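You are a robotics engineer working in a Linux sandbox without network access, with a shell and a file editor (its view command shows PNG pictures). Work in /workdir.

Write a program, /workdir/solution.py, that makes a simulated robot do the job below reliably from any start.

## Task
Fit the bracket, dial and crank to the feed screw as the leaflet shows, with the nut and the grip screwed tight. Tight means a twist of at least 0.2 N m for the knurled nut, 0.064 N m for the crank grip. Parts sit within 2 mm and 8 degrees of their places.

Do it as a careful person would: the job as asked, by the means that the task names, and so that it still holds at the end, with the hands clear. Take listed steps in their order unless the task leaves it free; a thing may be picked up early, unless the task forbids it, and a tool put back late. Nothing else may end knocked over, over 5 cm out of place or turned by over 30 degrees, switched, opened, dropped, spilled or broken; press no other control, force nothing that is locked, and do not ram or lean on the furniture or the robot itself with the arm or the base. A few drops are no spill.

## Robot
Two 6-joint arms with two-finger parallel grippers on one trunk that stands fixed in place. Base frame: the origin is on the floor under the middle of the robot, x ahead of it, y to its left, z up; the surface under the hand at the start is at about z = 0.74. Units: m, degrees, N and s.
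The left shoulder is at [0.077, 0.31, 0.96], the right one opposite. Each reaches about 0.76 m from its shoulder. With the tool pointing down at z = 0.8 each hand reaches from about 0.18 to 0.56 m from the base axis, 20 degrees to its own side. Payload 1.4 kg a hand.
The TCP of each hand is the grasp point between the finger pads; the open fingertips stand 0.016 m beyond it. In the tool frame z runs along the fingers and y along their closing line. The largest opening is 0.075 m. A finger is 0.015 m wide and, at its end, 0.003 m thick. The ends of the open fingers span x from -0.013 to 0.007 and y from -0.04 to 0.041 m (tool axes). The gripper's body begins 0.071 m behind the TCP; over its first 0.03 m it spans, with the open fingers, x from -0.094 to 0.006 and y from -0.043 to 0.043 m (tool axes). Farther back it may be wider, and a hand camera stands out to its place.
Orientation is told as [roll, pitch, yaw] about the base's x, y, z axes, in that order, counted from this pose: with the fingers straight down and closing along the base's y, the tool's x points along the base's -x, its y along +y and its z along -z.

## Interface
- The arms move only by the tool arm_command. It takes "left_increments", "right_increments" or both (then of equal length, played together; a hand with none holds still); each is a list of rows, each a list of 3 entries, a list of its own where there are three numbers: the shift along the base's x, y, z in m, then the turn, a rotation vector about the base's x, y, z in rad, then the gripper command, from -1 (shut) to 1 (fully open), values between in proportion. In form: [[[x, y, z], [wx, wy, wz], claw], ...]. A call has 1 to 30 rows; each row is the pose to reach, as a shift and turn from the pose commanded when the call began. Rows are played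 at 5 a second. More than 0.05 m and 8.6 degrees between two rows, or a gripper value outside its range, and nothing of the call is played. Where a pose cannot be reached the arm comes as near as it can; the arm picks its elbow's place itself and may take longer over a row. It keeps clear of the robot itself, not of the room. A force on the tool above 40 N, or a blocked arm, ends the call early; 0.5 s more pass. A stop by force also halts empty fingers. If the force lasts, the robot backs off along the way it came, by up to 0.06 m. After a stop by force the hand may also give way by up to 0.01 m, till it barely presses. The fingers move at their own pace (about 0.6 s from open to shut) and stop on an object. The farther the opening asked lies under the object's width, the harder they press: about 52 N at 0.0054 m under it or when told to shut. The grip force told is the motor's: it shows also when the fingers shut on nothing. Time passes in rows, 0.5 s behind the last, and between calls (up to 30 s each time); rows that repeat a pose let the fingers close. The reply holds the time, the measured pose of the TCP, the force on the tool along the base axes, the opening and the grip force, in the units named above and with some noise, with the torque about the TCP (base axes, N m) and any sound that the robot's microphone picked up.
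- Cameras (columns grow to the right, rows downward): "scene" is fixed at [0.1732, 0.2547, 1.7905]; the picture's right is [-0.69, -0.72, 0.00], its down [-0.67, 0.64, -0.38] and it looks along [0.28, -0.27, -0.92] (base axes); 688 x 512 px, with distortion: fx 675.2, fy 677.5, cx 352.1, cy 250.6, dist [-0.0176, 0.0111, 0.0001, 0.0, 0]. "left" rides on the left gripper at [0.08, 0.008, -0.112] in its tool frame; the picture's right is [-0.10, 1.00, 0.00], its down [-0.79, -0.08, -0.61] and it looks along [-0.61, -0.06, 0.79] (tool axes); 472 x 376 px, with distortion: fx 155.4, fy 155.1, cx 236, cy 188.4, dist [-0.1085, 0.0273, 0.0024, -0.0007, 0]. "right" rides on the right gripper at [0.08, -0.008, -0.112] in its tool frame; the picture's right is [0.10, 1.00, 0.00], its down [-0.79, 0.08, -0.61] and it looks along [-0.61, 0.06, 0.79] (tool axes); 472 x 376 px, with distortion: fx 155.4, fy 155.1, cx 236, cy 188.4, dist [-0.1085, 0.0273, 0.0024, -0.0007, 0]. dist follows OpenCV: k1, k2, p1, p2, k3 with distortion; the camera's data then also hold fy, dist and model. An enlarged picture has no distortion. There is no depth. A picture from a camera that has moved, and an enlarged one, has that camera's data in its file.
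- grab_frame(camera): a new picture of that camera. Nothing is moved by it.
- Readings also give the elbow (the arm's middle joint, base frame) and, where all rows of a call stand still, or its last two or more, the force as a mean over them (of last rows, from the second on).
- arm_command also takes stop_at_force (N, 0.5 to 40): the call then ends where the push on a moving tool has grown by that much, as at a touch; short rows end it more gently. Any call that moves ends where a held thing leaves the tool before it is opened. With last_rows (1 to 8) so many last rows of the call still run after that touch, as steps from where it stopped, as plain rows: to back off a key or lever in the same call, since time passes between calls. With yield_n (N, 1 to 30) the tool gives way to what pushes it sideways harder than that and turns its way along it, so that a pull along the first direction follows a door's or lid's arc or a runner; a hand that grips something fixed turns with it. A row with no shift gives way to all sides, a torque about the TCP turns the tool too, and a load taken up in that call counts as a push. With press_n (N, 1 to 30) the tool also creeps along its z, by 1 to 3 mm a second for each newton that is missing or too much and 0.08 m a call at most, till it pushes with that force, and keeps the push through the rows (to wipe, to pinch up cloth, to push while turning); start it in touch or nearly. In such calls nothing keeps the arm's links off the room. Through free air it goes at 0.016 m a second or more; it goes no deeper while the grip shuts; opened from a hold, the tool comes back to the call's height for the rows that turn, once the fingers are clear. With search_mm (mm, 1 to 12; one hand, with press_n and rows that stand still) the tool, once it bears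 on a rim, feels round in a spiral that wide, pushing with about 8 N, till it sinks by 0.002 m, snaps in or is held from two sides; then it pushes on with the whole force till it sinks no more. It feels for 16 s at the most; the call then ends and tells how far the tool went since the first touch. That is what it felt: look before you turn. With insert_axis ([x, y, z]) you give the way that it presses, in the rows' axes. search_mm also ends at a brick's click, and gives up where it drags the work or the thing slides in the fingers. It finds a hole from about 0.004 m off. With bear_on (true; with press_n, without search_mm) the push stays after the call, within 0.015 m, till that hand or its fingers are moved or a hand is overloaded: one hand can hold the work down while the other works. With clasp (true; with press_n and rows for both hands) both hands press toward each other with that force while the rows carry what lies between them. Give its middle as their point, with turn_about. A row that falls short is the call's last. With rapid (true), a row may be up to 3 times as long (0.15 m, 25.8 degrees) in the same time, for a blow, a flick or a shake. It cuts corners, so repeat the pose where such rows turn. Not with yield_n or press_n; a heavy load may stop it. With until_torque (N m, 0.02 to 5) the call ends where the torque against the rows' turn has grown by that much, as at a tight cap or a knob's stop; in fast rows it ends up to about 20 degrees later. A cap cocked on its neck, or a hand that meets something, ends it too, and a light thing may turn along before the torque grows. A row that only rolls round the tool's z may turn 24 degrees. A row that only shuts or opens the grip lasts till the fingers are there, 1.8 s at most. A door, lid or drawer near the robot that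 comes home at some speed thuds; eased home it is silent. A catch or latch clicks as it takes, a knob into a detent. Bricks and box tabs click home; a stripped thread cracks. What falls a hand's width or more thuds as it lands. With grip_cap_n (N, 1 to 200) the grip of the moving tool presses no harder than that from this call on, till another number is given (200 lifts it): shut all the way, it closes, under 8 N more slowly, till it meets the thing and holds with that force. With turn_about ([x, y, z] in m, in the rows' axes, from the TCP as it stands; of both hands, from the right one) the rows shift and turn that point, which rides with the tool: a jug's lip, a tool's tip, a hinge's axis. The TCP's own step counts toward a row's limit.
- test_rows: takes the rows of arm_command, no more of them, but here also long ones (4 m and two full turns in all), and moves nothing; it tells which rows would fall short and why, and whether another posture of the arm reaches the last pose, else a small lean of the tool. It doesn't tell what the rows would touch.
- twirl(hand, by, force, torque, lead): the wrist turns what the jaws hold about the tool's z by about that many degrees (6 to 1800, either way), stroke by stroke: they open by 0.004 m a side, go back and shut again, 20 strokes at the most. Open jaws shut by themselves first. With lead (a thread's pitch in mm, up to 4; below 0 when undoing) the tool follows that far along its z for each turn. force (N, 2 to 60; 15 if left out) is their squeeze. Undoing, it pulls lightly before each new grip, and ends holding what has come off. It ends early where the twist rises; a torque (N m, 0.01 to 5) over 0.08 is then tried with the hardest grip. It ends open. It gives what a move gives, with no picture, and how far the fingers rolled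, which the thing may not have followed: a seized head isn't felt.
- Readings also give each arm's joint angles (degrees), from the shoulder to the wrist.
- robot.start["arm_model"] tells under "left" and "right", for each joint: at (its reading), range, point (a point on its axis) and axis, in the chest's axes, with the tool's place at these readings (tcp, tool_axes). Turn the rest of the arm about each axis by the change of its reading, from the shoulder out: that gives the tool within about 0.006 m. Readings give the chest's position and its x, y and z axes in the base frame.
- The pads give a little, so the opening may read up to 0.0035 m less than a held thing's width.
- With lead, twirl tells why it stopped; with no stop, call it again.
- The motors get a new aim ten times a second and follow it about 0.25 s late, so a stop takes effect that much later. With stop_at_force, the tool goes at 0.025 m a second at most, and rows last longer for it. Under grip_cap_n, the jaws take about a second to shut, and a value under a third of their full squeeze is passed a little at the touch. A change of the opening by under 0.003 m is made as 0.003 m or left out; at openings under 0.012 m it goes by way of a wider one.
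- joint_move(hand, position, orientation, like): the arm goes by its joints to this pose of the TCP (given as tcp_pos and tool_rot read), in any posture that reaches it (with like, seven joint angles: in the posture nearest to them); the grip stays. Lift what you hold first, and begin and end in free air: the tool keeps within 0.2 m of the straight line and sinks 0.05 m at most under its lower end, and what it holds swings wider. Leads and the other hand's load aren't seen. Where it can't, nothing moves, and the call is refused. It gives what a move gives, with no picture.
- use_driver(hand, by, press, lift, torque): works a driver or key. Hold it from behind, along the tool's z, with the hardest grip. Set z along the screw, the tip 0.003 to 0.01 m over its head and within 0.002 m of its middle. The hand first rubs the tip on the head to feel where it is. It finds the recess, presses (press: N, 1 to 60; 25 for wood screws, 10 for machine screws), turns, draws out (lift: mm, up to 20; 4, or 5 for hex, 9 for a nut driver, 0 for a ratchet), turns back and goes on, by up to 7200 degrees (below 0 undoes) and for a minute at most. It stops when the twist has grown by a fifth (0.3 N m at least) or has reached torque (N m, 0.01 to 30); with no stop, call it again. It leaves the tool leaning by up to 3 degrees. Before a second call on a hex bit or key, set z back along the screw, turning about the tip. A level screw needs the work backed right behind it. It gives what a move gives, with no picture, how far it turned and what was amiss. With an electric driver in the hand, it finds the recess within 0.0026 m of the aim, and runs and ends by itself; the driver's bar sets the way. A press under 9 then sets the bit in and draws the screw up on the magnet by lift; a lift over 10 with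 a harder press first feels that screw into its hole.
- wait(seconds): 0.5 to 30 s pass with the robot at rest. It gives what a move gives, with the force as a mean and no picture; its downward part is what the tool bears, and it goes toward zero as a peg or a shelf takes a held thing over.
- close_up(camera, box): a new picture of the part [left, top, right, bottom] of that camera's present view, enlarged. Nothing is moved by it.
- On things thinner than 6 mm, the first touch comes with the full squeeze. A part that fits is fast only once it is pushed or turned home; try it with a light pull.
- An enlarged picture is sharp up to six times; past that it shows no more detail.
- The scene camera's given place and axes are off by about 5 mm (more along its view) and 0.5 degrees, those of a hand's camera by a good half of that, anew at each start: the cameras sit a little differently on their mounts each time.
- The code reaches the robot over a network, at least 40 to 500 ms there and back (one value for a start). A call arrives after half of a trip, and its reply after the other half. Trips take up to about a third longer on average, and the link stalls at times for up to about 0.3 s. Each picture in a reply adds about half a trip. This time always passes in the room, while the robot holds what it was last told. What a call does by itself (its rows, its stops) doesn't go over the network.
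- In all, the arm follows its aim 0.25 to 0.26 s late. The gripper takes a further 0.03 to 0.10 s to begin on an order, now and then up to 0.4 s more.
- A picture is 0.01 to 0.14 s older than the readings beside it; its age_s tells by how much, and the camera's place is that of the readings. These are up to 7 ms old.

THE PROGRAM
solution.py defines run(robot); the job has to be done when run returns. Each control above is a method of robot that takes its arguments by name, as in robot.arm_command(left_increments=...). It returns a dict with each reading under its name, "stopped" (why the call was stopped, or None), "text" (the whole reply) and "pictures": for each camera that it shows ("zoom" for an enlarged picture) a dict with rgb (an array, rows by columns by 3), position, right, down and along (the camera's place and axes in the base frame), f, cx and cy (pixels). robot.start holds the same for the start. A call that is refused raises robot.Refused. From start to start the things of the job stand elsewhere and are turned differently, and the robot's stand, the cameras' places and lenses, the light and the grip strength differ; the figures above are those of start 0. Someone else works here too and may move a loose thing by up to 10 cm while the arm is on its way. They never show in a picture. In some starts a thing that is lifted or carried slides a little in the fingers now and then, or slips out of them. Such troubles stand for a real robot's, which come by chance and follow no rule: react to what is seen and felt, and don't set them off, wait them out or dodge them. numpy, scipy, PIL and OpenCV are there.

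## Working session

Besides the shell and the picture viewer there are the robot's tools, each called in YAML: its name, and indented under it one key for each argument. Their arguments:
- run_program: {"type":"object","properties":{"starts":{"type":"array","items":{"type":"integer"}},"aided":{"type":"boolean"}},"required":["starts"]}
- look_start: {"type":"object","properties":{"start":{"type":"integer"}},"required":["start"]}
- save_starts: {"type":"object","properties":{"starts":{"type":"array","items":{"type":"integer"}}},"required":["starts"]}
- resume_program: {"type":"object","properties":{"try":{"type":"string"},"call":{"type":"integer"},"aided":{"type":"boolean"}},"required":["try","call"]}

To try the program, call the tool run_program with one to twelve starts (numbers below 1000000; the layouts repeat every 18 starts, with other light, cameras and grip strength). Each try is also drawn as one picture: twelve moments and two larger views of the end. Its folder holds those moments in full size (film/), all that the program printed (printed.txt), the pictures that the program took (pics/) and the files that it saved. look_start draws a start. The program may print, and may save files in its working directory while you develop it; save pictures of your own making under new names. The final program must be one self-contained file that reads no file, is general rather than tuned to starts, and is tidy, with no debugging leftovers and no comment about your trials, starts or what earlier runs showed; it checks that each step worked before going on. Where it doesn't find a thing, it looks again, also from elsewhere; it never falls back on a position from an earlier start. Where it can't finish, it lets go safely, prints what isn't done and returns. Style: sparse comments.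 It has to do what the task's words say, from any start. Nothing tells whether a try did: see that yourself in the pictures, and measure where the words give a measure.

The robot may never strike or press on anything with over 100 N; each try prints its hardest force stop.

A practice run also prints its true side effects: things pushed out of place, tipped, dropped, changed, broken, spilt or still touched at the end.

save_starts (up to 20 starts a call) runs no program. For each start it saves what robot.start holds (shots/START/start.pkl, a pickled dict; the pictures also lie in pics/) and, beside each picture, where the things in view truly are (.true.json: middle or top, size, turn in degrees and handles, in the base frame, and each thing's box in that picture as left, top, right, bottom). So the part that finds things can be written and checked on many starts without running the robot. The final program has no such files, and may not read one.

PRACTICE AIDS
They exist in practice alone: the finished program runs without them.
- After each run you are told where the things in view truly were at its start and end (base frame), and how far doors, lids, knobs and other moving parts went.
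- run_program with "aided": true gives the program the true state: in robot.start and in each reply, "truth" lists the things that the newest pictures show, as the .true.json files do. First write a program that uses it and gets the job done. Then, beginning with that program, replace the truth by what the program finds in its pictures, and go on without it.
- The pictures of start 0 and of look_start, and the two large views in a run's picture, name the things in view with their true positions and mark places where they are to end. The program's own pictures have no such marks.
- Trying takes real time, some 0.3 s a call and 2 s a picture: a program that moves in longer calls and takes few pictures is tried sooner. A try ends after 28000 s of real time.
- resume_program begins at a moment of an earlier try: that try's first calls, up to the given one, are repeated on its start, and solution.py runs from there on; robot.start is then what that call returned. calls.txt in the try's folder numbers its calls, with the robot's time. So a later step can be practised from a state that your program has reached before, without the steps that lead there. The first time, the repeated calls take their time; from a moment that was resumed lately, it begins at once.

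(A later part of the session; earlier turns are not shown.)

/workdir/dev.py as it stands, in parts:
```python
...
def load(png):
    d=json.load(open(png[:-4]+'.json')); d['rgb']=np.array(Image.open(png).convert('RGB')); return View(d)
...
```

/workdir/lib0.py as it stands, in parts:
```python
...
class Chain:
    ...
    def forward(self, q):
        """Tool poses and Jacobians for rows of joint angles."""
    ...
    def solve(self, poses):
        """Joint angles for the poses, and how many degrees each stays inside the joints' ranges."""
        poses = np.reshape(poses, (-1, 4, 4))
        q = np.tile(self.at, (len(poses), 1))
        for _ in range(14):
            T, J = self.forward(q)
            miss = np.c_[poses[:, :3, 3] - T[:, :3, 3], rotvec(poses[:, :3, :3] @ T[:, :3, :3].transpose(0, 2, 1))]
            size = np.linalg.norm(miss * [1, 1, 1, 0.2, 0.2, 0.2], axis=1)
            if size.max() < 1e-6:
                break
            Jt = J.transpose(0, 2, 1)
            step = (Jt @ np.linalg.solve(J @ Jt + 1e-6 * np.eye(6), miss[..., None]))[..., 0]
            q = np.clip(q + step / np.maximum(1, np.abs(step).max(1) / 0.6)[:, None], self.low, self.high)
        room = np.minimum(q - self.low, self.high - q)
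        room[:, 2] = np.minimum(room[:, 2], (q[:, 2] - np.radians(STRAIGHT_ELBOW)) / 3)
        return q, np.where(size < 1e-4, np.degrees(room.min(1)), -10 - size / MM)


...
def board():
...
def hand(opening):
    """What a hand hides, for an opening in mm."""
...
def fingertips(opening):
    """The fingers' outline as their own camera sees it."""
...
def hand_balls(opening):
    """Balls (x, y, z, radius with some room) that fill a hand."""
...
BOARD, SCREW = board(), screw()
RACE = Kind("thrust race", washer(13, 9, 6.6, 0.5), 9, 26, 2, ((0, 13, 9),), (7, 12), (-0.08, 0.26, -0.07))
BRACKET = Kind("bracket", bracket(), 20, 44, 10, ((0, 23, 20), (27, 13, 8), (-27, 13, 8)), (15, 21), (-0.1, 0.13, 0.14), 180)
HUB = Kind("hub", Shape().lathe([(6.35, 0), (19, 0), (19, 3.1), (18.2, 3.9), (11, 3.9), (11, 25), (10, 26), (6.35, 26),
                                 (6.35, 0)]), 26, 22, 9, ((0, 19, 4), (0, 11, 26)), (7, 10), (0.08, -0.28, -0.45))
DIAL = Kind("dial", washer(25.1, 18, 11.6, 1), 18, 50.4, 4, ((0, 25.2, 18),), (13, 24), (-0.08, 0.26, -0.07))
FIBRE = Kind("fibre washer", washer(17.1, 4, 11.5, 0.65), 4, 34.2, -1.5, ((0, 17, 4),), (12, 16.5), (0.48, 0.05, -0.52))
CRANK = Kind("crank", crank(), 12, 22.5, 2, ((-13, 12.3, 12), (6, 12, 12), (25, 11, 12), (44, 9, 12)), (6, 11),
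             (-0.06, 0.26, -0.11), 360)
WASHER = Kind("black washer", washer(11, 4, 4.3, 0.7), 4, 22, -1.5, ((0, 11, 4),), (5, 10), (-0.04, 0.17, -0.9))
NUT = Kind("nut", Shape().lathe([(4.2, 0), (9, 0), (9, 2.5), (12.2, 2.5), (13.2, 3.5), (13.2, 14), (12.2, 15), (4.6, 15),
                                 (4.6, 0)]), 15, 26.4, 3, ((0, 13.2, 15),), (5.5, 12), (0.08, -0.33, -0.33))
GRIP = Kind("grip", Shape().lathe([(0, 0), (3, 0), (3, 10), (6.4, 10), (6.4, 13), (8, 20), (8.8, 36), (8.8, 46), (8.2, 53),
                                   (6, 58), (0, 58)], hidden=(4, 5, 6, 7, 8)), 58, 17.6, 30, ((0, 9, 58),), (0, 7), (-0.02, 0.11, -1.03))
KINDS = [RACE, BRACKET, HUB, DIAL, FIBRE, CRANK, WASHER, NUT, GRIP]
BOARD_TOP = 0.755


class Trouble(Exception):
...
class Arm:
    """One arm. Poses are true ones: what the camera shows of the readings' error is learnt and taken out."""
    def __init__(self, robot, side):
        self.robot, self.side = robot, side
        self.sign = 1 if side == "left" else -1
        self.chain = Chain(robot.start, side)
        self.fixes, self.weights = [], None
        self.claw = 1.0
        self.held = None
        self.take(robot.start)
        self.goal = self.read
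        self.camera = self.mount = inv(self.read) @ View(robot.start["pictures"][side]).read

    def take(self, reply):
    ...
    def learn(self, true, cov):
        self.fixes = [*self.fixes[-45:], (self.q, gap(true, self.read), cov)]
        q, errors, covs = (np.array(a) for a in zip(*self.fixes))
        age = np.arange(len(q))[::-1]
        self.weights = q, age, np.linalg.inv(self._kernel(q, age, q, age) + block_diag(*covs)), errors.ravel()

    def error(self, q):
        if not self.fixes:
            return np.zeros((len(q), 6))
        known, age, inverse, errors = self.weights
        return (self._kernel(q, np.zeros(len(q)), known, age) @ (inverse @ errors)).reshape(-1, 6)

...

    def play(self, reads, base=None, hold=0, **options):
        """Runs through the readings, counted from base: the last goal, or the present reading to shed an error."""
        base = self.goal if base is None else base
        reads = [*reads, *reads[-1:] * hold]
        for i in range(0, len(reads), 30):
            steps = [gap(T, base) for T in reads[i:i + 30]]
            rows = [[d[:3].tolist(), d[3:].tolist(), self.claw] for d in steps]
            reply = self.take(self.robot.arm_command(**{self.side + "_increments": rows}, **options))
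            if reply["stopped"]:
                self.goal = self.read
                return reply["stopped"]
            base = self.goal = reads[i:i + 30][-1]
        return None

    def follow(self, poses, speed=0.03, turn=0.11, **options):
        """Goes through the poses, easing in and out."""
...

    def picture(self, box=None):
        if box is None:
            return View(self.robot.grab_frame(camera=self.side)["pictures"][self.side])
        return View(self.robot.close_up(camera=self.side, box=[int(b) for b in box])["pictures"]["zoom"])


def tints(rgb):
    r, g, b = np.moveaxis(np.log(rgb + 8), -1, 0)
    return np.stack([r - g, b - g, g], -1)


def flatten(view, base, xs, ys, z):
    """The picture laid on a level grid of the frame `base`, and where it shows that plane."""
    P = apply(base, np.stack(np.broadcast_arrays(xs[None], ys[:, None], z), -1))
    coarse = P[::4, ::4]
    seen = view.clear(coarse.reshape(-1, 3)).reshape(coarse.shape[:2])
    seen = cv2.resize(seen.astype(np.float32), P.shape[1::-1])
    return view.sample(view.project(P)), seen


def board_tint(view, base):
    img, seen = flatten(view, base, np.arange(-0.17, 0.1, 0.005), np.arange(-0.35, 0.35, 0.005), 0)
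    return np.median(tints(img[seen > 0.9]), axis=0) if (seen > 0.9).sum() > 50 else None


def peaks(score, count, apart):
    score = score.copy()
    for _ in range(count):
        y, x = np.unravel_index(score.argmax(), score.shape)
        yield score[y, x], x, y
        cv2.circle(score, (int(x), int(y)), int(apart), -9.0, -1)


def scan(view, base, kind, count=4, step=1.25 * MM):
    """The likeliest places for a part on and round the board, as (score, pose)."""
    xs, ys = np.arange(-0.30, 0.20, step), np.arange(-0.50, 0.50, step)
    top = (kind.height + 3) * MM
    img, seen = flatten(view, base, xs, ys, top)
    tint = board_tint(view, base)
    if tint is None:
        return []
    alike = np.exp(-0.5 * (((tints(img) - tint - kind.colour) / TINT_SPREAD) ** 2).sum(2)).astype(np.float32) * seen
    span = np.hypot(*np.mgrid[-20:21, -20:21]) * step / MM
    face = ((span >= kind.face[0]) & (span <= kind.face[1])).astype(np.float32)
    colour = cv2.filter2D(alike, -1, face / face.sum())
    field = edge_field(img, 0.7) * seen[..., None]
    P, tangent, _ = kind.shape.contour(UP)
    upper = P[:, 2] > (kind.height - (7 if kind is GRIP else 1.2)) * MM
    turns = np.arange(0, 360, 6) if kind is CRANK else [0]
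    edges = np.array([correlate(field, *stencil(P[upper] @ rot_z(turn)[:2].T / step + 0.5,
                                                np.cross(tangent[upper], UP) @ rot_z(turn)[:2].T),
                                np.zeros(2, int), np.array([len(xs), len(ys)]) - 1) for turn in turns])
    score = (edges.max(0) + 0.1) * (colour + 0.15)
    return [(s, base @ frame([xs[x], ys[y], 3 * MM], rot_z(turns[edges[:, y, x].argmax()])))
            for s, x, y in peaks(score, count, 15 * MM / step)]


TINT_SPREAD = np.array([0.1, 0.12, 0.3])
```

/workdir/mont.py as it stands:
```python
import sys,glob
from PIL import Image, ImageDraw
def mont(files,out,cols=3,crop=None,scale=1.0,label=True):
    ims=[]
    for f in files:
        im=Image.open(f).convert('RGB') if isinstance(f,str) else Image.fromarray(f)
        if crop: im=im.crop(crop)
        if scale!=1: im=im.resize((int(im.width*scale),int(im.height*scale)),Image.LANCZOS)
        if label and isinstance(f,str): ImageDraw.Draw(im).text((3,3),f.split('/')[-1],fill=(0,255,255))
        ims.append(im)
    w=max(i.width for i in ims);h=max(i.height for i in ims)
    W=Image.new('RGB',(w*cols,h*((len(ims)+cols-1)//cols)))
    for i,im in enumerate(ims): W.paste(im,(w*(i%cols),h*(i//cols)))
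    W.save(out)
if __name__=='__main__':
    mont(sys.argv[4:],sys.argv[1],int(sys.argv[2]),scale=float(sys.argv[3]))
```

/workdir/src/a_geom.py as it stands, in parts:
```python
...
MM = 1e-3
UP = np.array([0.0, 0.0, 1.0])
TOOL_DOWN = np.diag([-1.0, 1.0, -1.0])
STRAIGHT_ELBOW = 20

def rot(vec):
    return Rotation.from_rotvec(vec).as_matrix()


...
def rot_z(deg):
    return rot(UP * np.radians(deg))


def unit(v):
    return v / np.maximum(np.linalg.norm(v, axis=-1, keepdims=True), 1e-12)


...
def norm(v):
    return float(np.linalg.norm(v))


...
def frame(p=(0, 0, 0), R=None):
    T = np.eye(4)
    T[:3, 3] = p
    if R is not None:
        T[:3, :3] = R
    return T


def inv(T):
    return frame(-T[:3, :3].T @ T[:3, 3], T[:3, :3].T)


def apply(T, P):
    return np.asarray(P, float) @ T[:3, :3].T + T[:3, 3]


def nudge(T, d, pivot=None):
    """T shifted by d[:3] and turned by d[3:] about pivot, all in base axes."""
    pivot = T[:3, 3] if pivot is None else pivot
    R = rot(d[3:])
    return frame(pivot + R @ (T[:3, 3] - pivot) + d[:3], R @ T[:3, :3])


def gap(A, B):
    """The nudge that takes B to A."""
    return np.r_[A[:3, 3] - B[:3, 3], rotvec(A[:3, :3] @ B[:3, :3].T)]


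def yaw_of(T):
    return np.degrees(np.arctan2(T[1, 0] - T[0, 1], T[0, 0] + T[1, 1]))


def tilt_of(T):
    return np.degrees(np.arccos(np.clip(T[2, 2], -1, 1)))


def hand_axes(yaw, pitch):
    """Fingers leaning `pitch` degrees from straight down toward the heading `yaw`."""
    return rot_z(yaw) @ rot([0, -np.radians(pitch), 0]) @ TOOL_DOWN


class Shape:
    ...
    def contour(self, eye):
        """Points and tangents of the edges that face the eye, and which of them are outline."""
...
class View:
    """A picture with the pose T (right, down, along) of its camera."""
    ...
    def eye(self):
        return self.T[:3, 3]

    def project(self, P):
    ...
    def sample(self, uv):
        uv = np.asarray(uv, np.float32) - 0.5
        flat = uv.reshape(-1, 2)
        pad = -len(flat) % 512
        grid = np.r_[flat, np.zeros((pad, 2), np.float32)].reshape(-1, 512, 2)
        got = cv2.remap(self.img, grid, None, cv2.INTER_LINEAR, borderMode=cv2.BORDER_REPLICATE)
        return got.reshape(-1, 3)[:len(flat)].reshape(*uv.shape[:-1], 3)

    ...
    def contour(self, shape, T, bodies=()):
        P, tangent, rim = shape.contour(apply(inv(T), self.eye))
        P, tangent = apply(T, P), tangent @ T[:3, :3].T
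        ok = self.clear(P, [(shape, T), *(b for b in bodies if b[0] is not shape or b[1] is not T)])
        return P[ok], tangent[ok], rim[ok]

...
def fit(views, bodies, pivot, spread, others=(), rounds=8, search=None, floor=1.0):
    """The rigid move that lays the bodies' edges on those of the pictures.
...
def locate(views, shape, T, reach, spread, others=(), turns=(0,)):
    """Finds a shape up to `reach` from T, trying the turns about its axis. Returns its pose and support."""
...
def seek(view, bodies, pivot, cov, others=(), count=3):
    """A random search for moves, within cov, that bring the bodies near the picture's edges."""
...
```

```bash
cd /workdir && python3 - <<'EOF'
s=open('src/b_kin.py').read()
s=s.replace("room[:, 2] = np.minimum(room[:, 2], (q[:, 2] - np.radians(STRAIGHT_ELBOW)) / 3)","bend = np.maximum(q[:, 2] - np.radians(STRAIGHT_ELBOW), 0)\n        room[:, 2] = np.minimum(room[:, 2], 4.5 * (1 - np.cos(bend / 2)))")
open('src/b_kin.py','w').write(s)
s=open('src/a_geom.py').read().replace("STRAIGHT_ELBOW = 20","STRAIGHT_ELBOW = 14")
s=s.replace('''def gap(A, B):''','''def raised(T, height):
    return frame(T[:3, 3] + UP * height, T[:3, :3])


def gap(A, B):''')
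open('src/a_geom.py','w').write(s)
s=open('src/d_arm.py').read()
s=s[:s.index("    def picture(self")]+'''    def picture(self, box=None):
        if box is None:
            view = View(self.robot.grab_frame(camera=self.side)["pictures"][self.side])
        else:
            view = View(self.robot.close_up(camera=self.side, box=[int(b) for b in box])["pictures"]["zoom"])
        self.read = view.read @ inv(self.camera)
        view.T = self.pose @ self.mount
        return view

    def zoom(self, points):
        """An enlarged picture that takes in the points."""
        self.lens.T = self.pose @ self.mount
        uv = self.lens.project(points)
        size = self.lens.size
        half = size * np.clip((np.ptp(uv, axis=0) / size).max(), 1 / 6, 0.9) / 2
        mid = np.clip((uv.min(0) + uv.max(0)) / 2, half, size - half)
        return self.picture(np.r_[mid - half, mid + half].round())
'''
s=s.replace('''        self.camera = self.mount = inv(self.read) @ View(robot.start["pictures"][side]).read
''','''        self.lens = View(robot.start["pictures"][side])
        self.camera = self.mount = inv(self.read) @ self.lens.read
''')
s=s.replace('''    def play(self''','''    def room(self, poses):
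        """Degrees to spare in the joints at these poses; below 0 where they are out of reach."""
        q, room = self.chain.solve(poses)
        near = np.flatnonzero(room > -30)
        if len(near):
            room[near] = self.chain.solve([nudge(poses[i], -d) for i, d in zip(near, self.error(q[near]))])[1]
        return room

    @property
    def opening(self):
        return round(self.width / MM)

    def play(self''')
open('src/d_arm.py','w').write(s)
s=open('src/e_scan.py').read()
s=s.replace("    xs, ys = np.arange(-0.30, 0.20, step), np.arange(-0.50, 0.50, step)\n","    x0, y0, _ = apply(inv(base), view.eye)\n    xs, ys = np.arange(x0 - 0.12, x0 + 0.42, step), np.arange(y0 - 0.3, y0 + 0.3, step)\n")
s=s.replace("\n\nTINT_SPREAD = np.array([0.1, 0.12, 0.3])\n","")
s=s.replace("    alike = np.exp(-0.5 * (((tints(img) - tint - kind.colour) / TINT_SPREAD) ** 2).sum(2)).astype(np.float32) * seen\n","    alike = likeness(img, tint, kind).astype(np.float32) * seen\n")
s=s.replace('''def flatten(''','''def likeness(rgb, tint, kind):
    return np.exp(-0.5 * (((tints(rgb) - tint - kind.colour) / [0.1, 0.12, 0.3]) ** 2).sum(-1))


def flatten(''')
s+='''

def guess_board(views, step=0.008):
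    """Where a board-sized patch of light wood stands out most."""
    xs, ys = np.arange(0, 1.0, step), np.arange(-0.8, 0.8, step)
    total = 0
    for view in views:
        img, seen = flatten(view, np.eye(4), xs, ys, BOARD_TOP)
        red, blue, light = np.moveaxis(tints(img), -1, 0)
        wood = np.clip(light - 4.4, 0, 0.8) * (red - blue > 0.22) * (red > 0)
        total = total + (wood - 0.3) * seen
    grid = np.stack(np.meshgrid(*[np.arange(-60, 61) * step] * 2), -1)
    found = []
    for yaw in range(-30, 31, 5):
        x, y = np.moveaxis(grid @ rot_z(yaw)[:2, :2], -1, 0)
        out = np.maximum(np.abs(x + 0.035) - 0.14, np.abs(y) - 0.36)
        score = cv2.filter2D(total, -1, (out < 0) * 2.0 - (out < 0.04), borderType=cv2.BORDER_CONSTANT)
        best, i, j = next(peaks(score, 1, 1))
        found.append((best, frame([xs[i], ys[j], BOARD_TOP], rot_z(yaw))))
    return max(found, key=lambda f: f[0])[1]
'''
open('src/e_scan.py','w').write(s)
EOF
cat > src/f_bench.py <<'EOF'


@dataclass(eq=False)
class Part:
    kind: Kind
    seat: float             # height of its foot over the board once fitted
    pose: np.ndarray = None
    fitted: bool = False

    @property
    def body(self):
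        return self.kind.shape, self.pose

    def corners(self, margin):
        r = max(abs(x) + r for x, r, _ in self.kind.bulk) * MM + margin
        return self.pose[:3, 3] + [(x, y, z) for x in (-r, r) for y in (-r, r)
                                   for z in (-margin / 2, self.kind.height * MM + margin / 2)]


def spread(shift, z, tilt, turn):
    return np.array([shift * MM, shift * MM, z * MM, *np.radians([tilt, tilt, turn])])


class Bench:
    """What is known of the board and the parts, and the looking and moving that keep it up to date."""

    # Middle, half sides, corner radius, foot and top of what stands fixed, in mm from the screw's foot.
    FIXTURES = np.array([(0, 0, 900, 900, 0, -900, -15), (-35, 0, 140, 360, 0, -900, 0), (0, 0, 27, 33, 0, 0, 26),
                         (230, 0, 95, 300, 0, -900, 260), (0, -270, 14, 14, 0, 0, 14), (0, -165, 20, 24, 0, 0, 7),
                         (-115, 110, 0, 0, 7, 0, 16), (-115, 170, 0, 0, 7, 0, 16), (-105, 250, 0, 0, 11, 0, 10),
                         (-5, 250, 0, 0, 6, 0, 12), (-115, -110, 0, 0, 12, 0, 11), (-115, -175, 0, 0, 6, 0, 11),
                         (-115, -240, 0, 0, 4, 0, 10)]) * MM
    SPINDLE = np.array([(0, 0, 0, 0, 13, 0, 92), (0, 0, 0, 0, 7, 0, 181)]) * MM
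    TRUNK = np.array([(0, 0, 185, 395, 0, 815, 872), (60, 300, 0, 0, 55, 860, 1000), (60, -300, 0, 0, 55, 860, 1000)]) * MM

    def __init__(self, robot):
        self.robot = robot
        self.arms = [Arm(robot, "left"), Arm(robot, "right")]
        self.base = None
        self.tint = {}
        self.parts = [Part(kind, seat * MM) for kind, seat in STEPS]

    def other(self, arm):
        return self.arms[arm is self.arms[0]]

    # Seeing

    def landmarks(self):
        return [(BOARD, self.base), (SCREW, self.base)]

    def bodies(self, but=None):
        return [p.body for p in self.parts if p.pose is not None and p is not but]

    def dress(self, view, arm=None):
        if arm:
            view.T = arm.pose @ arm.mount
        view.covers = [(hand(a.opening), a.pose) for a in self.arms]
        return view

    def match_board(self, view, pivot, doubt, base):
        """The move that lays the board on the picture, its covariance and support."""
        marks, rest = [(BOARD, base), (SCREW, base)], self.bodies()
        starts = [np.eye(4)]
        if np.trace(doubt[3:, 3:]) > 0.014 ** 2:
            starts += seek(view, marks, pivot, doubt, rest, 2)
        found = []
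        for start in starts:
            move, cov, support = fit([view], [(s, start @ T) for s, T in marks], pivot, 9 * doubt,
                                     [(s, start @ T) for s, T in rest], 9, spread(1.5, 1.5, 0.4, 0.4), 0.7)
            found.append((move @ start, 3 * cov + np.diag(spread(0.15, 0.15, 0.04, 0.04) ** 2), support))
        return max(found, key=lambda f: f[2])

    def look(self, arm):
        """A picture whose board shows where the hand truly is."""
        view = self.dress(arm.picture())
        pose = arm.pose
        for wider in (0, 1):
            doubt = arm.doubt() + wider * np.diag(spread(4, 4, 1.2, 1.2) ** 2)
            move, cov, support = self.match_board(view, pose[:3, 3], doubt, self.base)
            note("look", arm.side, support, gap(inv(move) @ pose, pose), view=view, bodies=[(s, move @ T) for s, T in self.landmarks()])
            if support > 0.45:
                arm.learn(inv(move) @ pose, cov)
                break
        return self.dress(view, arm)

    def find_board(self):
        for x, y, pitch in [(0.34, 0.2, 10), (0.36, 0.14, 25), (0.3, 0.3, 0)]:
            for arm in self.arms:
                arm.follow([raised(arm.pose, max(0, 1.03 - arm.pose[2, 3])),
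                            frame([x, y * arm.sign, 1.04], hand_axes(-10 * arm.sign, pitch))], hold=2)
            views = [self.dress(arm.picture()) for arm in self.arms]
            guess = guess_board(views)
            found = [self.match_board(v, a.read[:3, 3], a.doubt() + np.diag(spread(12, 0, 0, 2) ** 2), guess)
                     for a, v in zip(self.arms, views)]
            note("board", guess[:2, 3], [f[2] for f in found])
            if min(f[2] for f in found) < 0.5:
                continue
            tools = [inv(move @ guess) @ arm.read for arm, (move, _, _) in zip(self.arms, found)]
            read, local = (np.array([complex(*T[:2, 3]) for T in poses]) for poses in ([a.read for a in self.arms], tools))
            turn = np.angle((read[0] - read[1]) / (local[0] - local[1]))
            at = (read - local * np.exp(1j * turn)).mean()
            self.base = frame([at.real, at.imag, BOARD_TOP], rot(UP * turn))
            for arm, tool, (_, cov, _) in zip(self.arms, tools, found):
                arm.learn(self.base @ tool, cov)
            return
        raise Trouble("the board with the feed screw wasn't found")

    def calibrate(self, arm):
        """Finds how the camera sits on the hand, from the fingertips against the board."""
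        shape = fingertips(arm.opening)
        for x, y in [(-0.09, 0.2), (-0.12, 0.14), (-0.06, 0.26)]:
            self.travel(arm, self.stance(arm, x, y * arm.sign, 0.12))
            self.look(arm)
            tips = [shape.edges[shape.edges[:, 0, 1] * side > 0, 0] for side in (1, -1)]
            views = [arm.zoom(apply(arm.pose, P[P[:, 2] > -0.005])) for P in tips]
            for v in views:
                v.T = arm.camera
            T, support = locate(views, shape, np.eye(4), 0.007, spread(2.5, 3.5, 0.25, 0.25))
            note("mount", arm.side, support, gap(T, np.eye(4)), view=views[0], bodies=[(shape, T)])
            if support > 0.6:
                arm.remount(inv(T) @ arm.camera)
                return
        raise Trouble(f"the {arm.side} fingertips weren't seen")

    def stance(self, arm, x, y, z):
        """The steepest pose for looking down from about this place over the board."""
        at = apply(self.base, [x, y, z])
        inward = unit((arm.chain.root - at) * [1, 1, 0])
        poses = [frame(at + inward * back, hand_axes(0, pitch))
                 for back in np.arange(0, 0.3, 0.03) for pitch in (5, 15)]
        return poses[np.argmax(arm.room(poses) > 4)]

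    def measure(self, views, part, reach, turns=(0,), loose=(4, 6, 8)):
        """The part's pose from enlarged pictures, set level where it stands on one of the known floors."""
        kind, others = part.kind, self.landmarks() + self.bodies(part)
        turn = 8 if kind.period else 0
        T, support = locate(views, kind.shape, part.pose, reach, spread(*loose, turn), others, turns)
        floors = BOARD_TOP + np.array([-15, 0, 4 if kind is GRIP else 7]) * MM
        best = T, support - 0.06
        for z in floors[np.abs(floors - T[2, 3]) < 0.009]:
            way = T[:3, 3] - views[0].eye
            level = frame(T[:3, 3] + way * (z - T[2, 3]) / min(way[2], -0.02), rot_z(yaw_of(T)))
            found = locate(views, kind.shape, level, 0.003, spread(4, 0.5, 0.2, turn), others)
            best = max(best, found, key=lambda f: f[1])
        note("measure", kind.name, support, best[1], T[:3, 3], best[0][:3, 3], tilt_of(best[0]), yaw_of(best[0]), view=views[0], bodies=[(kind.shape, best[0])])
        return best

    def spot(self, arm):
        """Looks for the parts whose places aren't known, from where the arm is."""
        view = self.look(arm)
        missing = {p.kind for p in self.parts if p.pose is None}
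        hints = [(score, kind, T) for kind in KINDS if kind in missing for score, T in scan(view, self.base, kind)]
        for score, kind, T in sorted(hints, key=lambda h: -h[0]):
            part = next((p for p in self.parts if p.kind is kind and p.pose is None), None)
            taken = self.obstacles(only_parts=True)
            top = apply(inv(self.base) @ T, [[0, 0, 0]])
            if part is None or score < 0.25 or (len(taken) and self.distances(top, taken).min() < 0.004):
                continue
            part.pose = T
            zoom = self.dress(arm.zoom(part.corners(0.02)))
            turns = np.arange(0, kind.period, 12 if kind is BRACKET else 180) if kind.period else [0]
            part.pose, support = self.measure([zoom], part, 0.018, turns, (8, 6, 8))
            a = np.arange(24) * np.pi / 12
            face = apply(part.pose, np.c_[np.cos(a), np.sin(a), 0 * a] * np.mean(kind.face) * MM + UP * kind.height * MM)
            colour = likeness(view.sample(view.project(face)), board_tint(view, self.base), kind).mean()
            note("spot", kind.name, score, support, colour)
            if support < 0.55:
                part.pose = None

    def survey(self, wanted):
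        """Looks from one place after another till the wanted parts are found."""
        for x, y, z in [(-0.11, 0.2, 0.19), (-0.13, 0.06, 0.24), (-0.05, 0.33, 0.17), (-0.2, 0.2, 0.19),
                        (-0.02, 0.16, 0.15), (-0.15, 0.42, 0.19)]:
            for arm in self.arms:
                if all(p.pose is not None for p in wanted):
                    return
                self.park(self.other(arm))
                self.travel(arm, self.stance(arm, x, y * arm.sign, z))
                self.spot(arm)

    # Keeping clear

    def obstacles(self, but=(), only_parts=False):
        back = inv(self.base)
        rows = [(*apply(back @ p.pose, [x * MM, 0, 0])[:2], 0, 0, r * MM,
                 p.pose[2, 3] - BOARD_TOP, apply(back @ p.pose, [x * MM, 0, top * MM])[2] + r * MM * norm(p.pose[2, :2]))
                for p in self.parts if p.pose is not None and p not in but for x, r, top in p.kind.bulk]
        if not only_parts:
            rows += list(self.FIXTURES)
            rows += [(*apply(back, [x, y, 0])[:2], a, b, r, z0 - BOARD_TOP, z1 - BOARD_TOP)
                     for x, y, a, b, r, z0, z1 in self.TRUNK]
        return np.reshape(rows, (-1, 7))

    @staticmethod
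    def distances(P, blocks):
        x, y, z = (P[..., i, None] for i in range(3))
        cx, cy, a, b, r, z0, z1 = blocks.T
        side = np.hypot(np.maximum(np.abs(x - cx) - a, 0), np.maximum(np.abs(y - cy) - b, 0)) - r
        over = np.maximum(z - z1, z0 - z)
        return (np.hypot(np.maximum(side, 0), np.maximum(over, 0)) + np.minimum(np.maximum(side, over), 0)).min(-1)

    def clearance(self, poses, balls, blocks):
        T = inv(self.base) @ np.array(poses)
        P = balls[:, :3] @ T[:, :3, :3].transpose(0, 2, 1) + T[:, None, :3, 3]
        return (self.distances(P, blocks) - balls[:, 3]).min(1)

    def hand_blocks(self, T, opening):
        balls = hand_balls(opening)
        balls = balls[balls[:, 3] > 0.004]
        P, r = apply(inv(self.base) @ T, balls[:, :3]), balls[:, 3]
        return np.c_[P[:, :2], 0 * r, 0 * r, r, P[:, 2] - r, P[:, 2] + r]

    def travel(self, arm, goal, load=None):
        """Takes the hand to a pose by the way that keeps clearest."""
        start = arm.pose
        if norm(gap(goal, start) * [1, 1, 1, 0.1, 0.1, 0.1]) < 0.008:
            return
        balls, other = hand_balls(arm.opening), self.other(arm)
        if load:
            points = apply(arm.held, load.kind.shape.edges[::9, 0])
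            balls = np.r_[balls, np.c_[points, np.full(len(points), 0.003)]]
        blocks = np.r_[self.obstacles([load]), self.SPINDLE, self.hand_blocks(other.pose, other.opening)]
        ends = self.clearance([start, goal], balls, blocks)
        best = None
        for back, high in [(None, 0), *((b, h) for b in (0, 0.05, 0.11) for h in (0.88, 0.94, 1.0, 1.05))]:
            vias = [] if back is None else [
                nudge(T, np.r_[unit(arm.chain.root - T[:3, 3])[:2] * back, max(0, high - T[2, 3]), 0, 0, 0])
                for T in (start, goal)]
            q, room = arm.chain.solve([start, *vias, goal])
            if vias and room[1:-1].min() < min(3, room[0], room[-1]) - 0.5:
                continue
            q = np.concatenate([np.linspace(a, b, int(np.abs(b - a).max() / 0.05) + 2)[1:] for a, b in zip(q, q[1:])])
            path = arm.chain.forward(q)[0]
            way = np.cumsum(np.linalg.norm(np.diff(np.r_[[start], path][:, :3, 3], axis=0), axis=1))
            wanted = np.minimum(0.025, np.minimum(ends[0] + 0.3 * way, ends[1] + 0.3 * (way[-1] - way)))
            merit = min(0, (self.clearance(path, balls, blocks) - wanted).min() + 0.002) - 0.005 * way[-1]
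            if best is None or merit > best[0]:
                best = merit, path
            if merit >= -0.005 * way[-1]:
                break
        note("travel", arm.side, goal[:3, 3], best[0], ends)
        stopped = arm.follow([*best[1][:-1], goal], hold=2)
        if stopped:
            raise Trouble(f"the {arm.side} arm was stopped on its way: {stopped}")

    def park(self, arm):
        self.travel(arm, frame([0.29, 0.43 * arm.sign, 1.03], hand_axes(10 * arm.sign, 15)))
EOF
python3 - <<'EOF'
s=open('/workdir/src/c_parts.py').read()
s=s.replace("BOARD_TOP = 0.755\n","STEPS = [(RACE, 92), (BRACKET, 98), (RACE, 115), (HUB, 124), (DIAL, 128), (FIBRE, 146), (CRANK, 150), (WASHER, 162),\n         (NUT, 166), (GRIP, 152)]\nBOARD_TOP = 0.755\n")
open('/workdir/src/c_parts.py','w').write(s)
s=open('/workdir/src/d_arm.py').read()
s=s.replace('''    def error(self, q):''','''    def remount(self, mount):
        """Takes on a better place of the camera on the hand, and what follows from it for the earlier fixes."""
        change, self.mount = self.mount @ inv(mount), mount
        tools = self.chain.forward(np.array([f[0] for f in self.fixes]))[0]
        self.fixes = [(q, error + gap(T @ change, T), cov) for (q, error, cov), T in zip(self.fixes, tools)]
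        self._weigh()

    def error(self, q):''').replace('''gap(true, self.read), cov)]
''','''gap(true, self.read), cov)]
        self._weigh()

    def _weigh(self):
''')
open('/workdir/src/d_arm.py','w').write(s)
EOF
cat > devnote.py <<'EOF'


import pickle, os, time
_count = [0]
def _fmt(a):
    if isinstance(a, (float, np.floating)): return f"{a:.3f}" if abs(a) < 10 else f"{a:.1f}"
    if isinstance(a, np.ndarray) and a.shape == (6,): return "[" + " ".join(f"{x:.1f}" for x in np.r_[a[:3] * 1e3, np.degrees(a[3:])]) + "]"
    if isinstance(a, np.ndarray) and a.ndim == 1: return "[" + " ".join(f"{x * 1e3:.1f}" for x in a) + "]"
    if isinstance(a, (list, tuple)): return "(" + " ".join(map(_fmt, a)) + ")"
    return str(a)
_log = open("notes.txt", "w") if "runs" in os.getcwd() else None
def note(*args, view=None, bodies=(), views=None):
    tags = []
    for v in (views or ([view] if view is not None else [])):
        _count[0] += 1
        im = cv2.resize(v.rgb, None, fx=1.5, fy=1.5, interpolation=cv2.INTER_CUBIC)
        for s, T in bodies:
            for x, y in v.project(v.contour(s, T, bodies)[0]) * 1.5 - .5:
                cv2.circle(im, (int(round(x * 16)), int(round(y * 16))), 11, (0, 255, 0), -1, cv2.LINE_AA, 4)
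        if _log:
            os.makedirs("dbg", exist_ok=True)
            cv2.imwrite(f"dbg/{_count[0]:03d}.jpg", im[::-1, ::-1, ::-1])
        tags.append(f"#{_count[0]}")
    print(f"{time.process_time():.0f}s", *map(_fmt, args), *tags, file=_log, flush=True)
EOF
cat > build.sh <<'EOF'
cat src/[a-z]_*.py devnote.py > lib0.py
[ -n "$1" ] && cat lib0.py $1 > solution.py
true
EOF
cat > e7.py <<'EOF'
def run(robot):
    b=Bench(robot)
    b.find_board();note('base',b.base[:3,3],yaw_of(b.base))
    for a in b.arms:
        b.park(b.other(a));b.calibrate(a)
    b.survey(b.parts)
    for p in b.parts: note(p.kind.name,None if p.pose is None else (apply(inv(b.base),p.pose[:3,3]),yaw_of(p.pose),tilt_of(p.pose)))
EOF
sh build.sh e7.py; python3 -c "import lib0"
```

```text
(no output)
```

run_program:
  starts: [28,35]

```text
start 28: the program ran to its end; ended at 128 s after 69 calls; force stops 0; side effects: none; picture: runs/012_start28/film.png
truly, at the start (base frame, m): thrust race middle [0.465, 0.025, 0.766], turned -90.0 degrees; thrust race middle [0.465, 0.085, 0.766], turned -90.0 degrees; screw bracket middle [0.395, -0.065, 0.761], turned 95.0 degrees; dial hub middle [0.599, 0.207, 0.768], turned -16.0 degrees; graduated dial middle [0.503, 0.201, 0.764], turned 172.0 degrees; fibre washer middle [0.465, -0.195, 0.764], turned -90.0 degrees; crank arm middle [0.58, -0.249, 0.768], turned -90.0 degrees; black washer middle [0.465, -0.26, 0.764], turned -90.0 degrees; knurled nut middle [0.528, -0.477, 0.747], turned 59.0 degrees; crank grip middle [0.58, -0.355, 0.788], turned -90.0 degrees; feed screw middle [0.58, -0.085, 0.845], turned -90.0 degrees; feed screw board middle [0.545, -0.085, 0.758], turned -90.0 degrees
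truly, at the end (base frame, m): thrust race middle [0.465, 0.025, 0.766], turned -90.0 degrees; thrust race middle [0.465, 0.085, 0.766], turned -90.0 degrees; screw bracket middle [0.395, -0.065, 0.761], turned 95.0 degrees; dial hub middle [0.599, 0.207, 0.768], turned -16.0 degrees; graduated dial middle [0.503, 0.201, 0.764], turned 172.0 degrees; fibre washer middle [0.465, -0.195, 0.764], turned -90.0 degrees; crank arm middle [0.58, -0.249, 0.768], turned -90.0 degrees; black washer middle [0.465, -0.26, 0.764], turned -90.0 degrees; knurled nut middle [0.528, -0.477, 0.747], turned 59.0 degrees; crank grip middle [0.58, -0.355, 0.788], turned -90.0 degrees

start 35: the program ran to its end; ended at 71 s after 56 calls; force stops 0; side effects: none; picture: runs/012_start35/film.png
truly, at the start (base frame, m): thrust race middle [0.365, 0.125, 0.766], turned -90.0 degrees; thrust race middle [0.365, 0.185, 0.766], turned -90.0 degrees; screw bracket middle [0.289, 0.012, 0.761], turned -178.0 degrees; dial hub middle [0.412, 0.357, 0.768], turned -13.0 degrees; graduated dial middle [0.501, 0.294, 0.764], turned -61.0 degrees; fibre washer middle [0.365, -0.095, 0.764], turned -90.0 degrees; crank arm middle [0.48, -0.149, 0.768], turned -90.0 degrees; black washer middle [0.365, -0.16, 0.764], turned -90.0 degrees; knurled nut middle [0.574, -0.165, 0.763], turned 148.0 degrees; crank grip middle [0.48, -0.255, 0.788], turned -90.0 degrees; feed screw middle [0.48, 0.015, 0.845], turned -90.0 degrees; feed screw board middle [0.445, 0.015, 0.758], turned -90.0 degrees
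truly, at the end (base frame, m): thrust race middle [0.365, 0.125, 0.766], turned -90.0 degrees; thrust race middle [0.365, 0.185, 0.766], turned -90.0 degrees; screw bracket middle [0.289, 0.012, 0.761], turned -178.0 degrees; dial hub middle [0.412, 0.357, 0.768], turned -13.0 degrees; graduated dial middle [0.501, 0.294, 0.764], turned -61.0 degrees; fibre washer middle [0.365, -0.095, 0.764], turned -90.0 degrees; crank arm middle [0.48, -0.149, 0.768], turned -90.0 degrees; black washer middle [0.365, -0.16, 0.764], turned -90.0 degrees; knurled nut middle [0.574, -0.165, 0.763], turned 148.0 degrees; crank grip middle [0.48, -0.255, 0.788], turned -90.0 degrees; feed screw middle [0.48, 0.015, 0.845], turned -90.0 degrees; feed screw board middle [0.445, 0.015, 0.758], turned -90.0 degrees; leaflet middle [0.734, 0.103, 0.873], turned -89.0 degrees
```

```bash
cd /workdir && cut -c1-150 runs/012_start35/notes.txt; echo; grep -v "measure\|travel\|spot" runs/012_start28/notes.txt | cut -c1-150; grep spot runs/012_start28/notes.txt | cut -d' ' -f3- | tr '\n' ';'
```

```text
1s board [496.0 16.0] (0.720 0.734)
1s base [479.2 16.8 755.0] -0.489
1s travel right [290.0 -430.0 1030.0] -0.001 [180.9 140.7]
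1s travel left [390.9 217.6 875.0] -0.001 [177.8 89.2]
1s look left 0.621 [0.7 -0.2 0.7 0.0 -0.2 -0.3] #1
1s mount left 0.964 [0.4 0.7 -1.0 0.3 0.2 -0.1] #2
1s travel left [290.0 430.0 1030.0] -0.001 [91.0 140.7]
1s travel right [387.5 -182.4 875.0] -0.002 [141.7 94.7]
2s look right 0.628 [2.9 -2.7 1.0 0.0 -0.1 0.2] #3
2s mount right 0.995 [3.2 -0.7 -6.9 -0.3 -0.0 0.2] #4
2s travel right [290.0 -430.0 1030.0] -0.002 [101.4 140.7]
2s travel left [370.9 217.7 945.0] -0.001 [140.8 145.3]
2s look left 0.651 [0.9 0.8 0.6 -0.0 0.2 0.3] #5
4s measure thrust race 0.864 0.870 [365.0 127.3 762.5] [365.1 127.0 762.0] 0.020 -0.490 #6
4s spot thrust race 0.724 0.870 0.758
4s measure thrust race 0.827 0.870 [367.0 186.2 758.7] [365.7 187.0 762.0] 0.006 -0.488 #7
4s spot thrust race 0.558 0.870 0.716
4s measure grip 0.430 0.465 [240.3 58.9 757.5] [241.9 60.2 759.0] 0.017 -0.490 #8
4s spot grip 0.456 0.465 0.659
5s measure bracket 0.869 0.809 [291.0 14.0 751.2] [291.0 14.0 751.2] 16.5 -178.3 #9
5s spot bracket 0.446 0.809 0.390
5s measure hub 0.895 0.892 [413.8 358.9 756.0] [414.2 359.3 755.2] 0.069 -0.489 #10
5s spot hub 0.417 0.892 0.521
5s measure crank 0.214 0.249 [673.7 132.8 756.9] [665.0 135.8 762.0] 0.019 160.1 #11
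5s spot crank 0.389 0.249 0.664
5s measure crank 0.381 0.361 [667.8 133.7 749.2] [661.2 134.8 755.0] 0.018 -6.566 #12
5s spot crank 0.386 0.361 0.659
5s measure dial 0.362 0.306 [627.2 285.8 765.7] [631.6 285.6 762.0] 0.018 -0.490 #13
5s spot dial 0.375 0.306 0.753
5s measure crank 0.467 0.478 [624.3 250.5 763.0] [634.1 250.3 755.0] 0.025 93.4 #14
5s spot crank 0.361 0.478 0.686
5s measure crank 0.407 0.469 [600.7 277.0 751.8] [597.3 275.3 755.0] 0.006 92.7 #15
5s spot crank 0.358 0.469 0.031
6s measure black washer 0.515 0.526 [235.4 22.2 755.7] [235.2 21.7 755.0] 0.009 -0.490 #16
6s spot black washer 0.347 0.526 0.697
6s measure black washer 0.418 0.421 [237.8 26.4 760.2] [237.3 22.7 755.0] 0.013 -0.488 #17
6s spot black washer 0.292 0.421 0.517
6s measure grip 0.557 0.517 [235.9 25.6 758.7] [235.8 23.5 755.0] 0.012 -0.490 #18
6s spot grip 0.278 0.517 0.312
6s measure black washer 0.597 0.571 [230.1 -13.4 759.0] [229.5 -16.9 755.0] 0.003 -0.489 #19
6s spot black washer 0.274 0.571 0.448
6s measure dial 0.350 0.361 [629.9 247.3 762.3] [639.5 247.1 755.0] 0.014 -0.490 #20
6s spot dial 0.270 0.361 0.697
6s measure grip 0.576 0.516 [239.5 -8.1 752.8] [239.5 -8.1 752.8] 2.891 -0.489 #21
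6s spot grip 0.251 0.516 0.463
6s travel left [290.0 430.0 1030.0] -0.001 [144.6 140.7]
6s travel right [367.5 -182.2 945.0] -0.001 [141.5 144.4]
6s look right 0.645 [1.9 0.6 1.6 -0.1 0.4 -0.2] #22
8s measure grip 0.570 0.510 [354.4 -159.4 761.6] [354.4 -159.4 761.6] 5.027 -0.489 #23
8s spot grip 0.681 0.510 0.624
8s measure fibre washer 0.836 0.863 [363.7 -91.2 760.0] [363.2 -91.8 761.7] 0.028 -0.489 #24
8s spot fibre washer 0.660 0.863 0.761
9s measure crank 0.934 0.874 [479.1 -132.7 761.1] [479.1 -132.7 761.1] 3.165 -90.3 #25
9s spot crank 0.607 0.874 0.917
9s measure nut 0.873 0.881 [569.7 -163.8 757.6] [572.6 -163.5 755.0] 0.005 -0.489 #26
9s spot nut 0.344 0.881 0.299
9s measure grip 1.000 1.000 [497.2 35.9 759.4] [501.5 40.1 755.0] 0.003 -0.490 #27
9s spot grip 0.325 1.000 0.021
9s measure dial 0.396 0.404 [673.0 -47.7 759.8] [669.1 -49.6 762.0] 0.020 -0.487 #28
9s spot dial 0.294 0.404 0.589
9s measure dial 0.260 0.247 [621.4 -90.1 759.0] [617.5 -92.2 762.0] 0.001 -0.473 #29
9s spot dial 0.259 0.247 0.565
9s travel right [290.0 -430.0 1030.0] -0.001 [142.1 140.7]
9s travel left [349.7 77.9 995.0] -0.002 [138.7 111.8]
9s look left 0.690 [1.1 -0.2 -1.0 0.2 0.1 -0.0] #30
9s travel left [290.0 430.0 1030.0] -0.002 [114.9 140.7]
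10s travel right [348.7 -42.1 995.0] -0.002 [143.2 112.1]
10s look right 0.722 [2.0 -0.6 -0.1 -0.4 0.1 0.1] #31
10s measure dial 0.226 0.225 [627.3 -79.8 757.3] [629.9 -80.4 755.0] 0.008 -0.483 #32
10s spot dial 0.293 0.225 0.616
10s measure dial 0.305 0.347 [623.5 29.3 760.5] [628.0 33.5 755.0] 0.007 -0.490 #33
10s spot dial 0.290 0.347 0.796
10s measure dial 0.226 0.235 [626.4 -58.6 758.1] [621.2 -58.5 762.0] 0.010 -0.488 #34
10s spot dial 0.255 0.235 0.638
10s travel right [290.0 -430.0 1030.0] -0.002 [113.2 140.7]
10s travel left [432.0 347.2 925.0] -0.001 [140.0 91.2]
10s look left 0.665 [-0.4 1.8 -0.8 -0.3 -0.3 0.0] #35
11s measure dial 0.837 0.855 [502.4 295.2 755.5] [502.7 295.1 755.0] 0.036 -0.489 #36
11s spot dial 0.511 0.855 0.570
11s thrust race ([-115.0 109.2 7.0] -0.490 0.020)
11s bracket ([-188.2 -4.4 -3.8] -178.3 16.5)
11s thrust race ([-115.0 169.2 7.0] -0.488 0.006)
11s hub ([-67.9 341.9 0.2] -0.489 0.069)
11s dial ([21.2 278.5 0.0] -0.489 0.036)
11s fibre washer ([-115.0 -109.6 6.7] -0.489 0.028)
11s crank ([1.2 -149.5 6.1] -90.3 3.165)
11s black washer ([-249.4 -35.8 0.0] -0.489 0.003)
11s nut ([95.0 -179.6 0.0] -0.489 0.005)
11s grip ([22.1 23.5 0.0] -0.490 0.003)

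1s board [592.0 -96.0] (0.786 0.693)
1s base [576.4 -84.0 755.0] -0.018
1s look left 0.648 [0.8 1.6 -0.6 0.1 -0.0 -0.2] #1
1s mount left 0.969 [3.0 -0.1 -3.5 0.1 -0.0 -0.3] #2
2s look right 0.617 [0.1 -3.2 2.3 0.5 -0.2 0.2] #3
2s mount right 0.979 [3.7 2.5 -5.1 0.3 -0.2 -0.2] #4
2s look left 0.645 [0.1 -0.6 0.3 0.0 0.3 -0.1] #5
5s look right 0.693 [0.4 -0.5 0.8 0.0 -0.1 -0.0] #14
7s look left 0.652 [0.6 -0.9 -1.0 0.2 -0.1 -0.1] #19
7s look right 0.682 [0.1 0.0 -1.0 -0.3 0.0 0.1] #21
8s look left 0.620 [-1.7 0.6 -0.5 -0.3 -0.1 0.0] #24
8s look right 0.631 [-2.0 -0.7 -1.1 0.2 -0.0 0.0] #25
8s look left 0.835 [0.4 -0.1 0.5 0.2 -0.1 0.0] #26
9s look right 0.846 [1.2 -1.3 0.4 0.2 0.0 0.0] #29
10s look left 0.653 [-0.1 -0.3 0.1 0.0 0.1 -0.1] #32
10s look right 0.665 [0.0 -1.1 -0.4 0.1 0.2 0.1] #33
11s look left 0.633 [0.2 0.7 -1.7 -0.3 -0.2 -0.1] #34
11s look right 0.666 [0.5 -0.5 -1.8 0.4 -0.3 -0.0] #35
11s thrust race ([-114.7 109.2 7.0] -0.014 0.008)
11s bracket None
11s thrust race ([-114.7 169.4 7.0] -0.019 0.009)
11s hub ([19.7 291.9 0.1] -0.018 0.064)
11s dial ([-76.6 285.8 0.1] -0.018 0.019)
11s fibre washer ([-114.7 -109.2 6.8] -0.018 0.020)
11s crank ([87.6 -85.4 0.0] 137.0 0.014)
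11s black washer ([-114.8 -174.4 6.9] -0.018 0.006)
11s nut ([-61.1 -381.1 -0.0] -0.022 0.021)
11s grip ([25.7 -25.4 0.0] -0.021 0.005)
dial 0.757 0.855 0.916;thrust race 0.741 0.757 0.950;thrust race 0.719 0.793 0.929;hub 0.469 0.907 0.520;bracket 0.377 0.459 0.511;crank 0.347 0.955 0.685;grip 0.325 1.000 0.077;bracket 0.264 0.271 0.502;fibre washer 0.732 0.898 0.805;black washer 0.638 0.729 0.468;bracket 0.531 0.399 0.684;nut 0.495 0.572 0.750;bracket 0.658 0.424 0.746;bracket 0.525 0.449 0.609;bracket 0.264 0.263 0.444;bracket 0.512 0.420 0.736;bracket 0.276 0.425 0.738;bracket 0.558 0.400 0.821;bracket 0.347 0.377 0.797;
```

```bash
cd /workdir && grep -n "bracket\|grip" runs/012_start28/notes.txt | grep measure | cut -c1-130; python3 mont.py pics/a.png 3 0.7 runs/012_start35/dbg/{009,025,027,026}.jpg runs/012_start28/dbg/{010,017}.jpg
```

```text
22:5s measure bracket 0.469 0.459 [391.4 -58.3 759.1] [390.8 -56.9 762.0] 0.007 100.7 #10
26:5s measure grip 1.000 1.000 [596.3 -104.3 760.2] [602.1 -109.4 755.0] 0.005 -0.021 #12
28:5s measure bracket 0.260 0.271 [702.9 111.7 764.7] [706.1 111.8 762.0] 0.011 37.2 #13
37:6s measure bracket 0.421 0.399 [391.9 -75.0 763.4] [392.2 -74.3 762.1] 0.028 93.1 #17
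44:7s measure bracket 0.390 0.424 [389.0 -65.8 753.6] [388.1 -63.1 755.0] 0.005 87.0 #20
49:8s measure bracket 0.484 0.449 [391.7 -65.3 752.3] [390.0 -66.4 755.0] 0.011 87.8 #22
51:8s measure bracket 0.266 0.263 [727.1 -6.9 764.4] [727.3 -4.4 762.0] 0.003 91.8 #23
62:9s measure bracket 0.377 0.420 [390.0 -59.8 758.9] [389.9 -62.1 754.8] 0.027 95.7 #27
64:9s measure bracket 0.406 0.425 [391.4 -63.6 752.2] [389.9 -62.2 754.9] 0.011 95.4 #28
69:10s measure bracket 0.414 0.400 [388.1 -73.1 760.4] [389.9 -68.5 755.1] 0.014 86.7 #30
71:10s measure bracket 0.416 0.377 [387.1 -78.1 766.0] [388.0 -75.0 762.0] 0.008 87.9 #31
```

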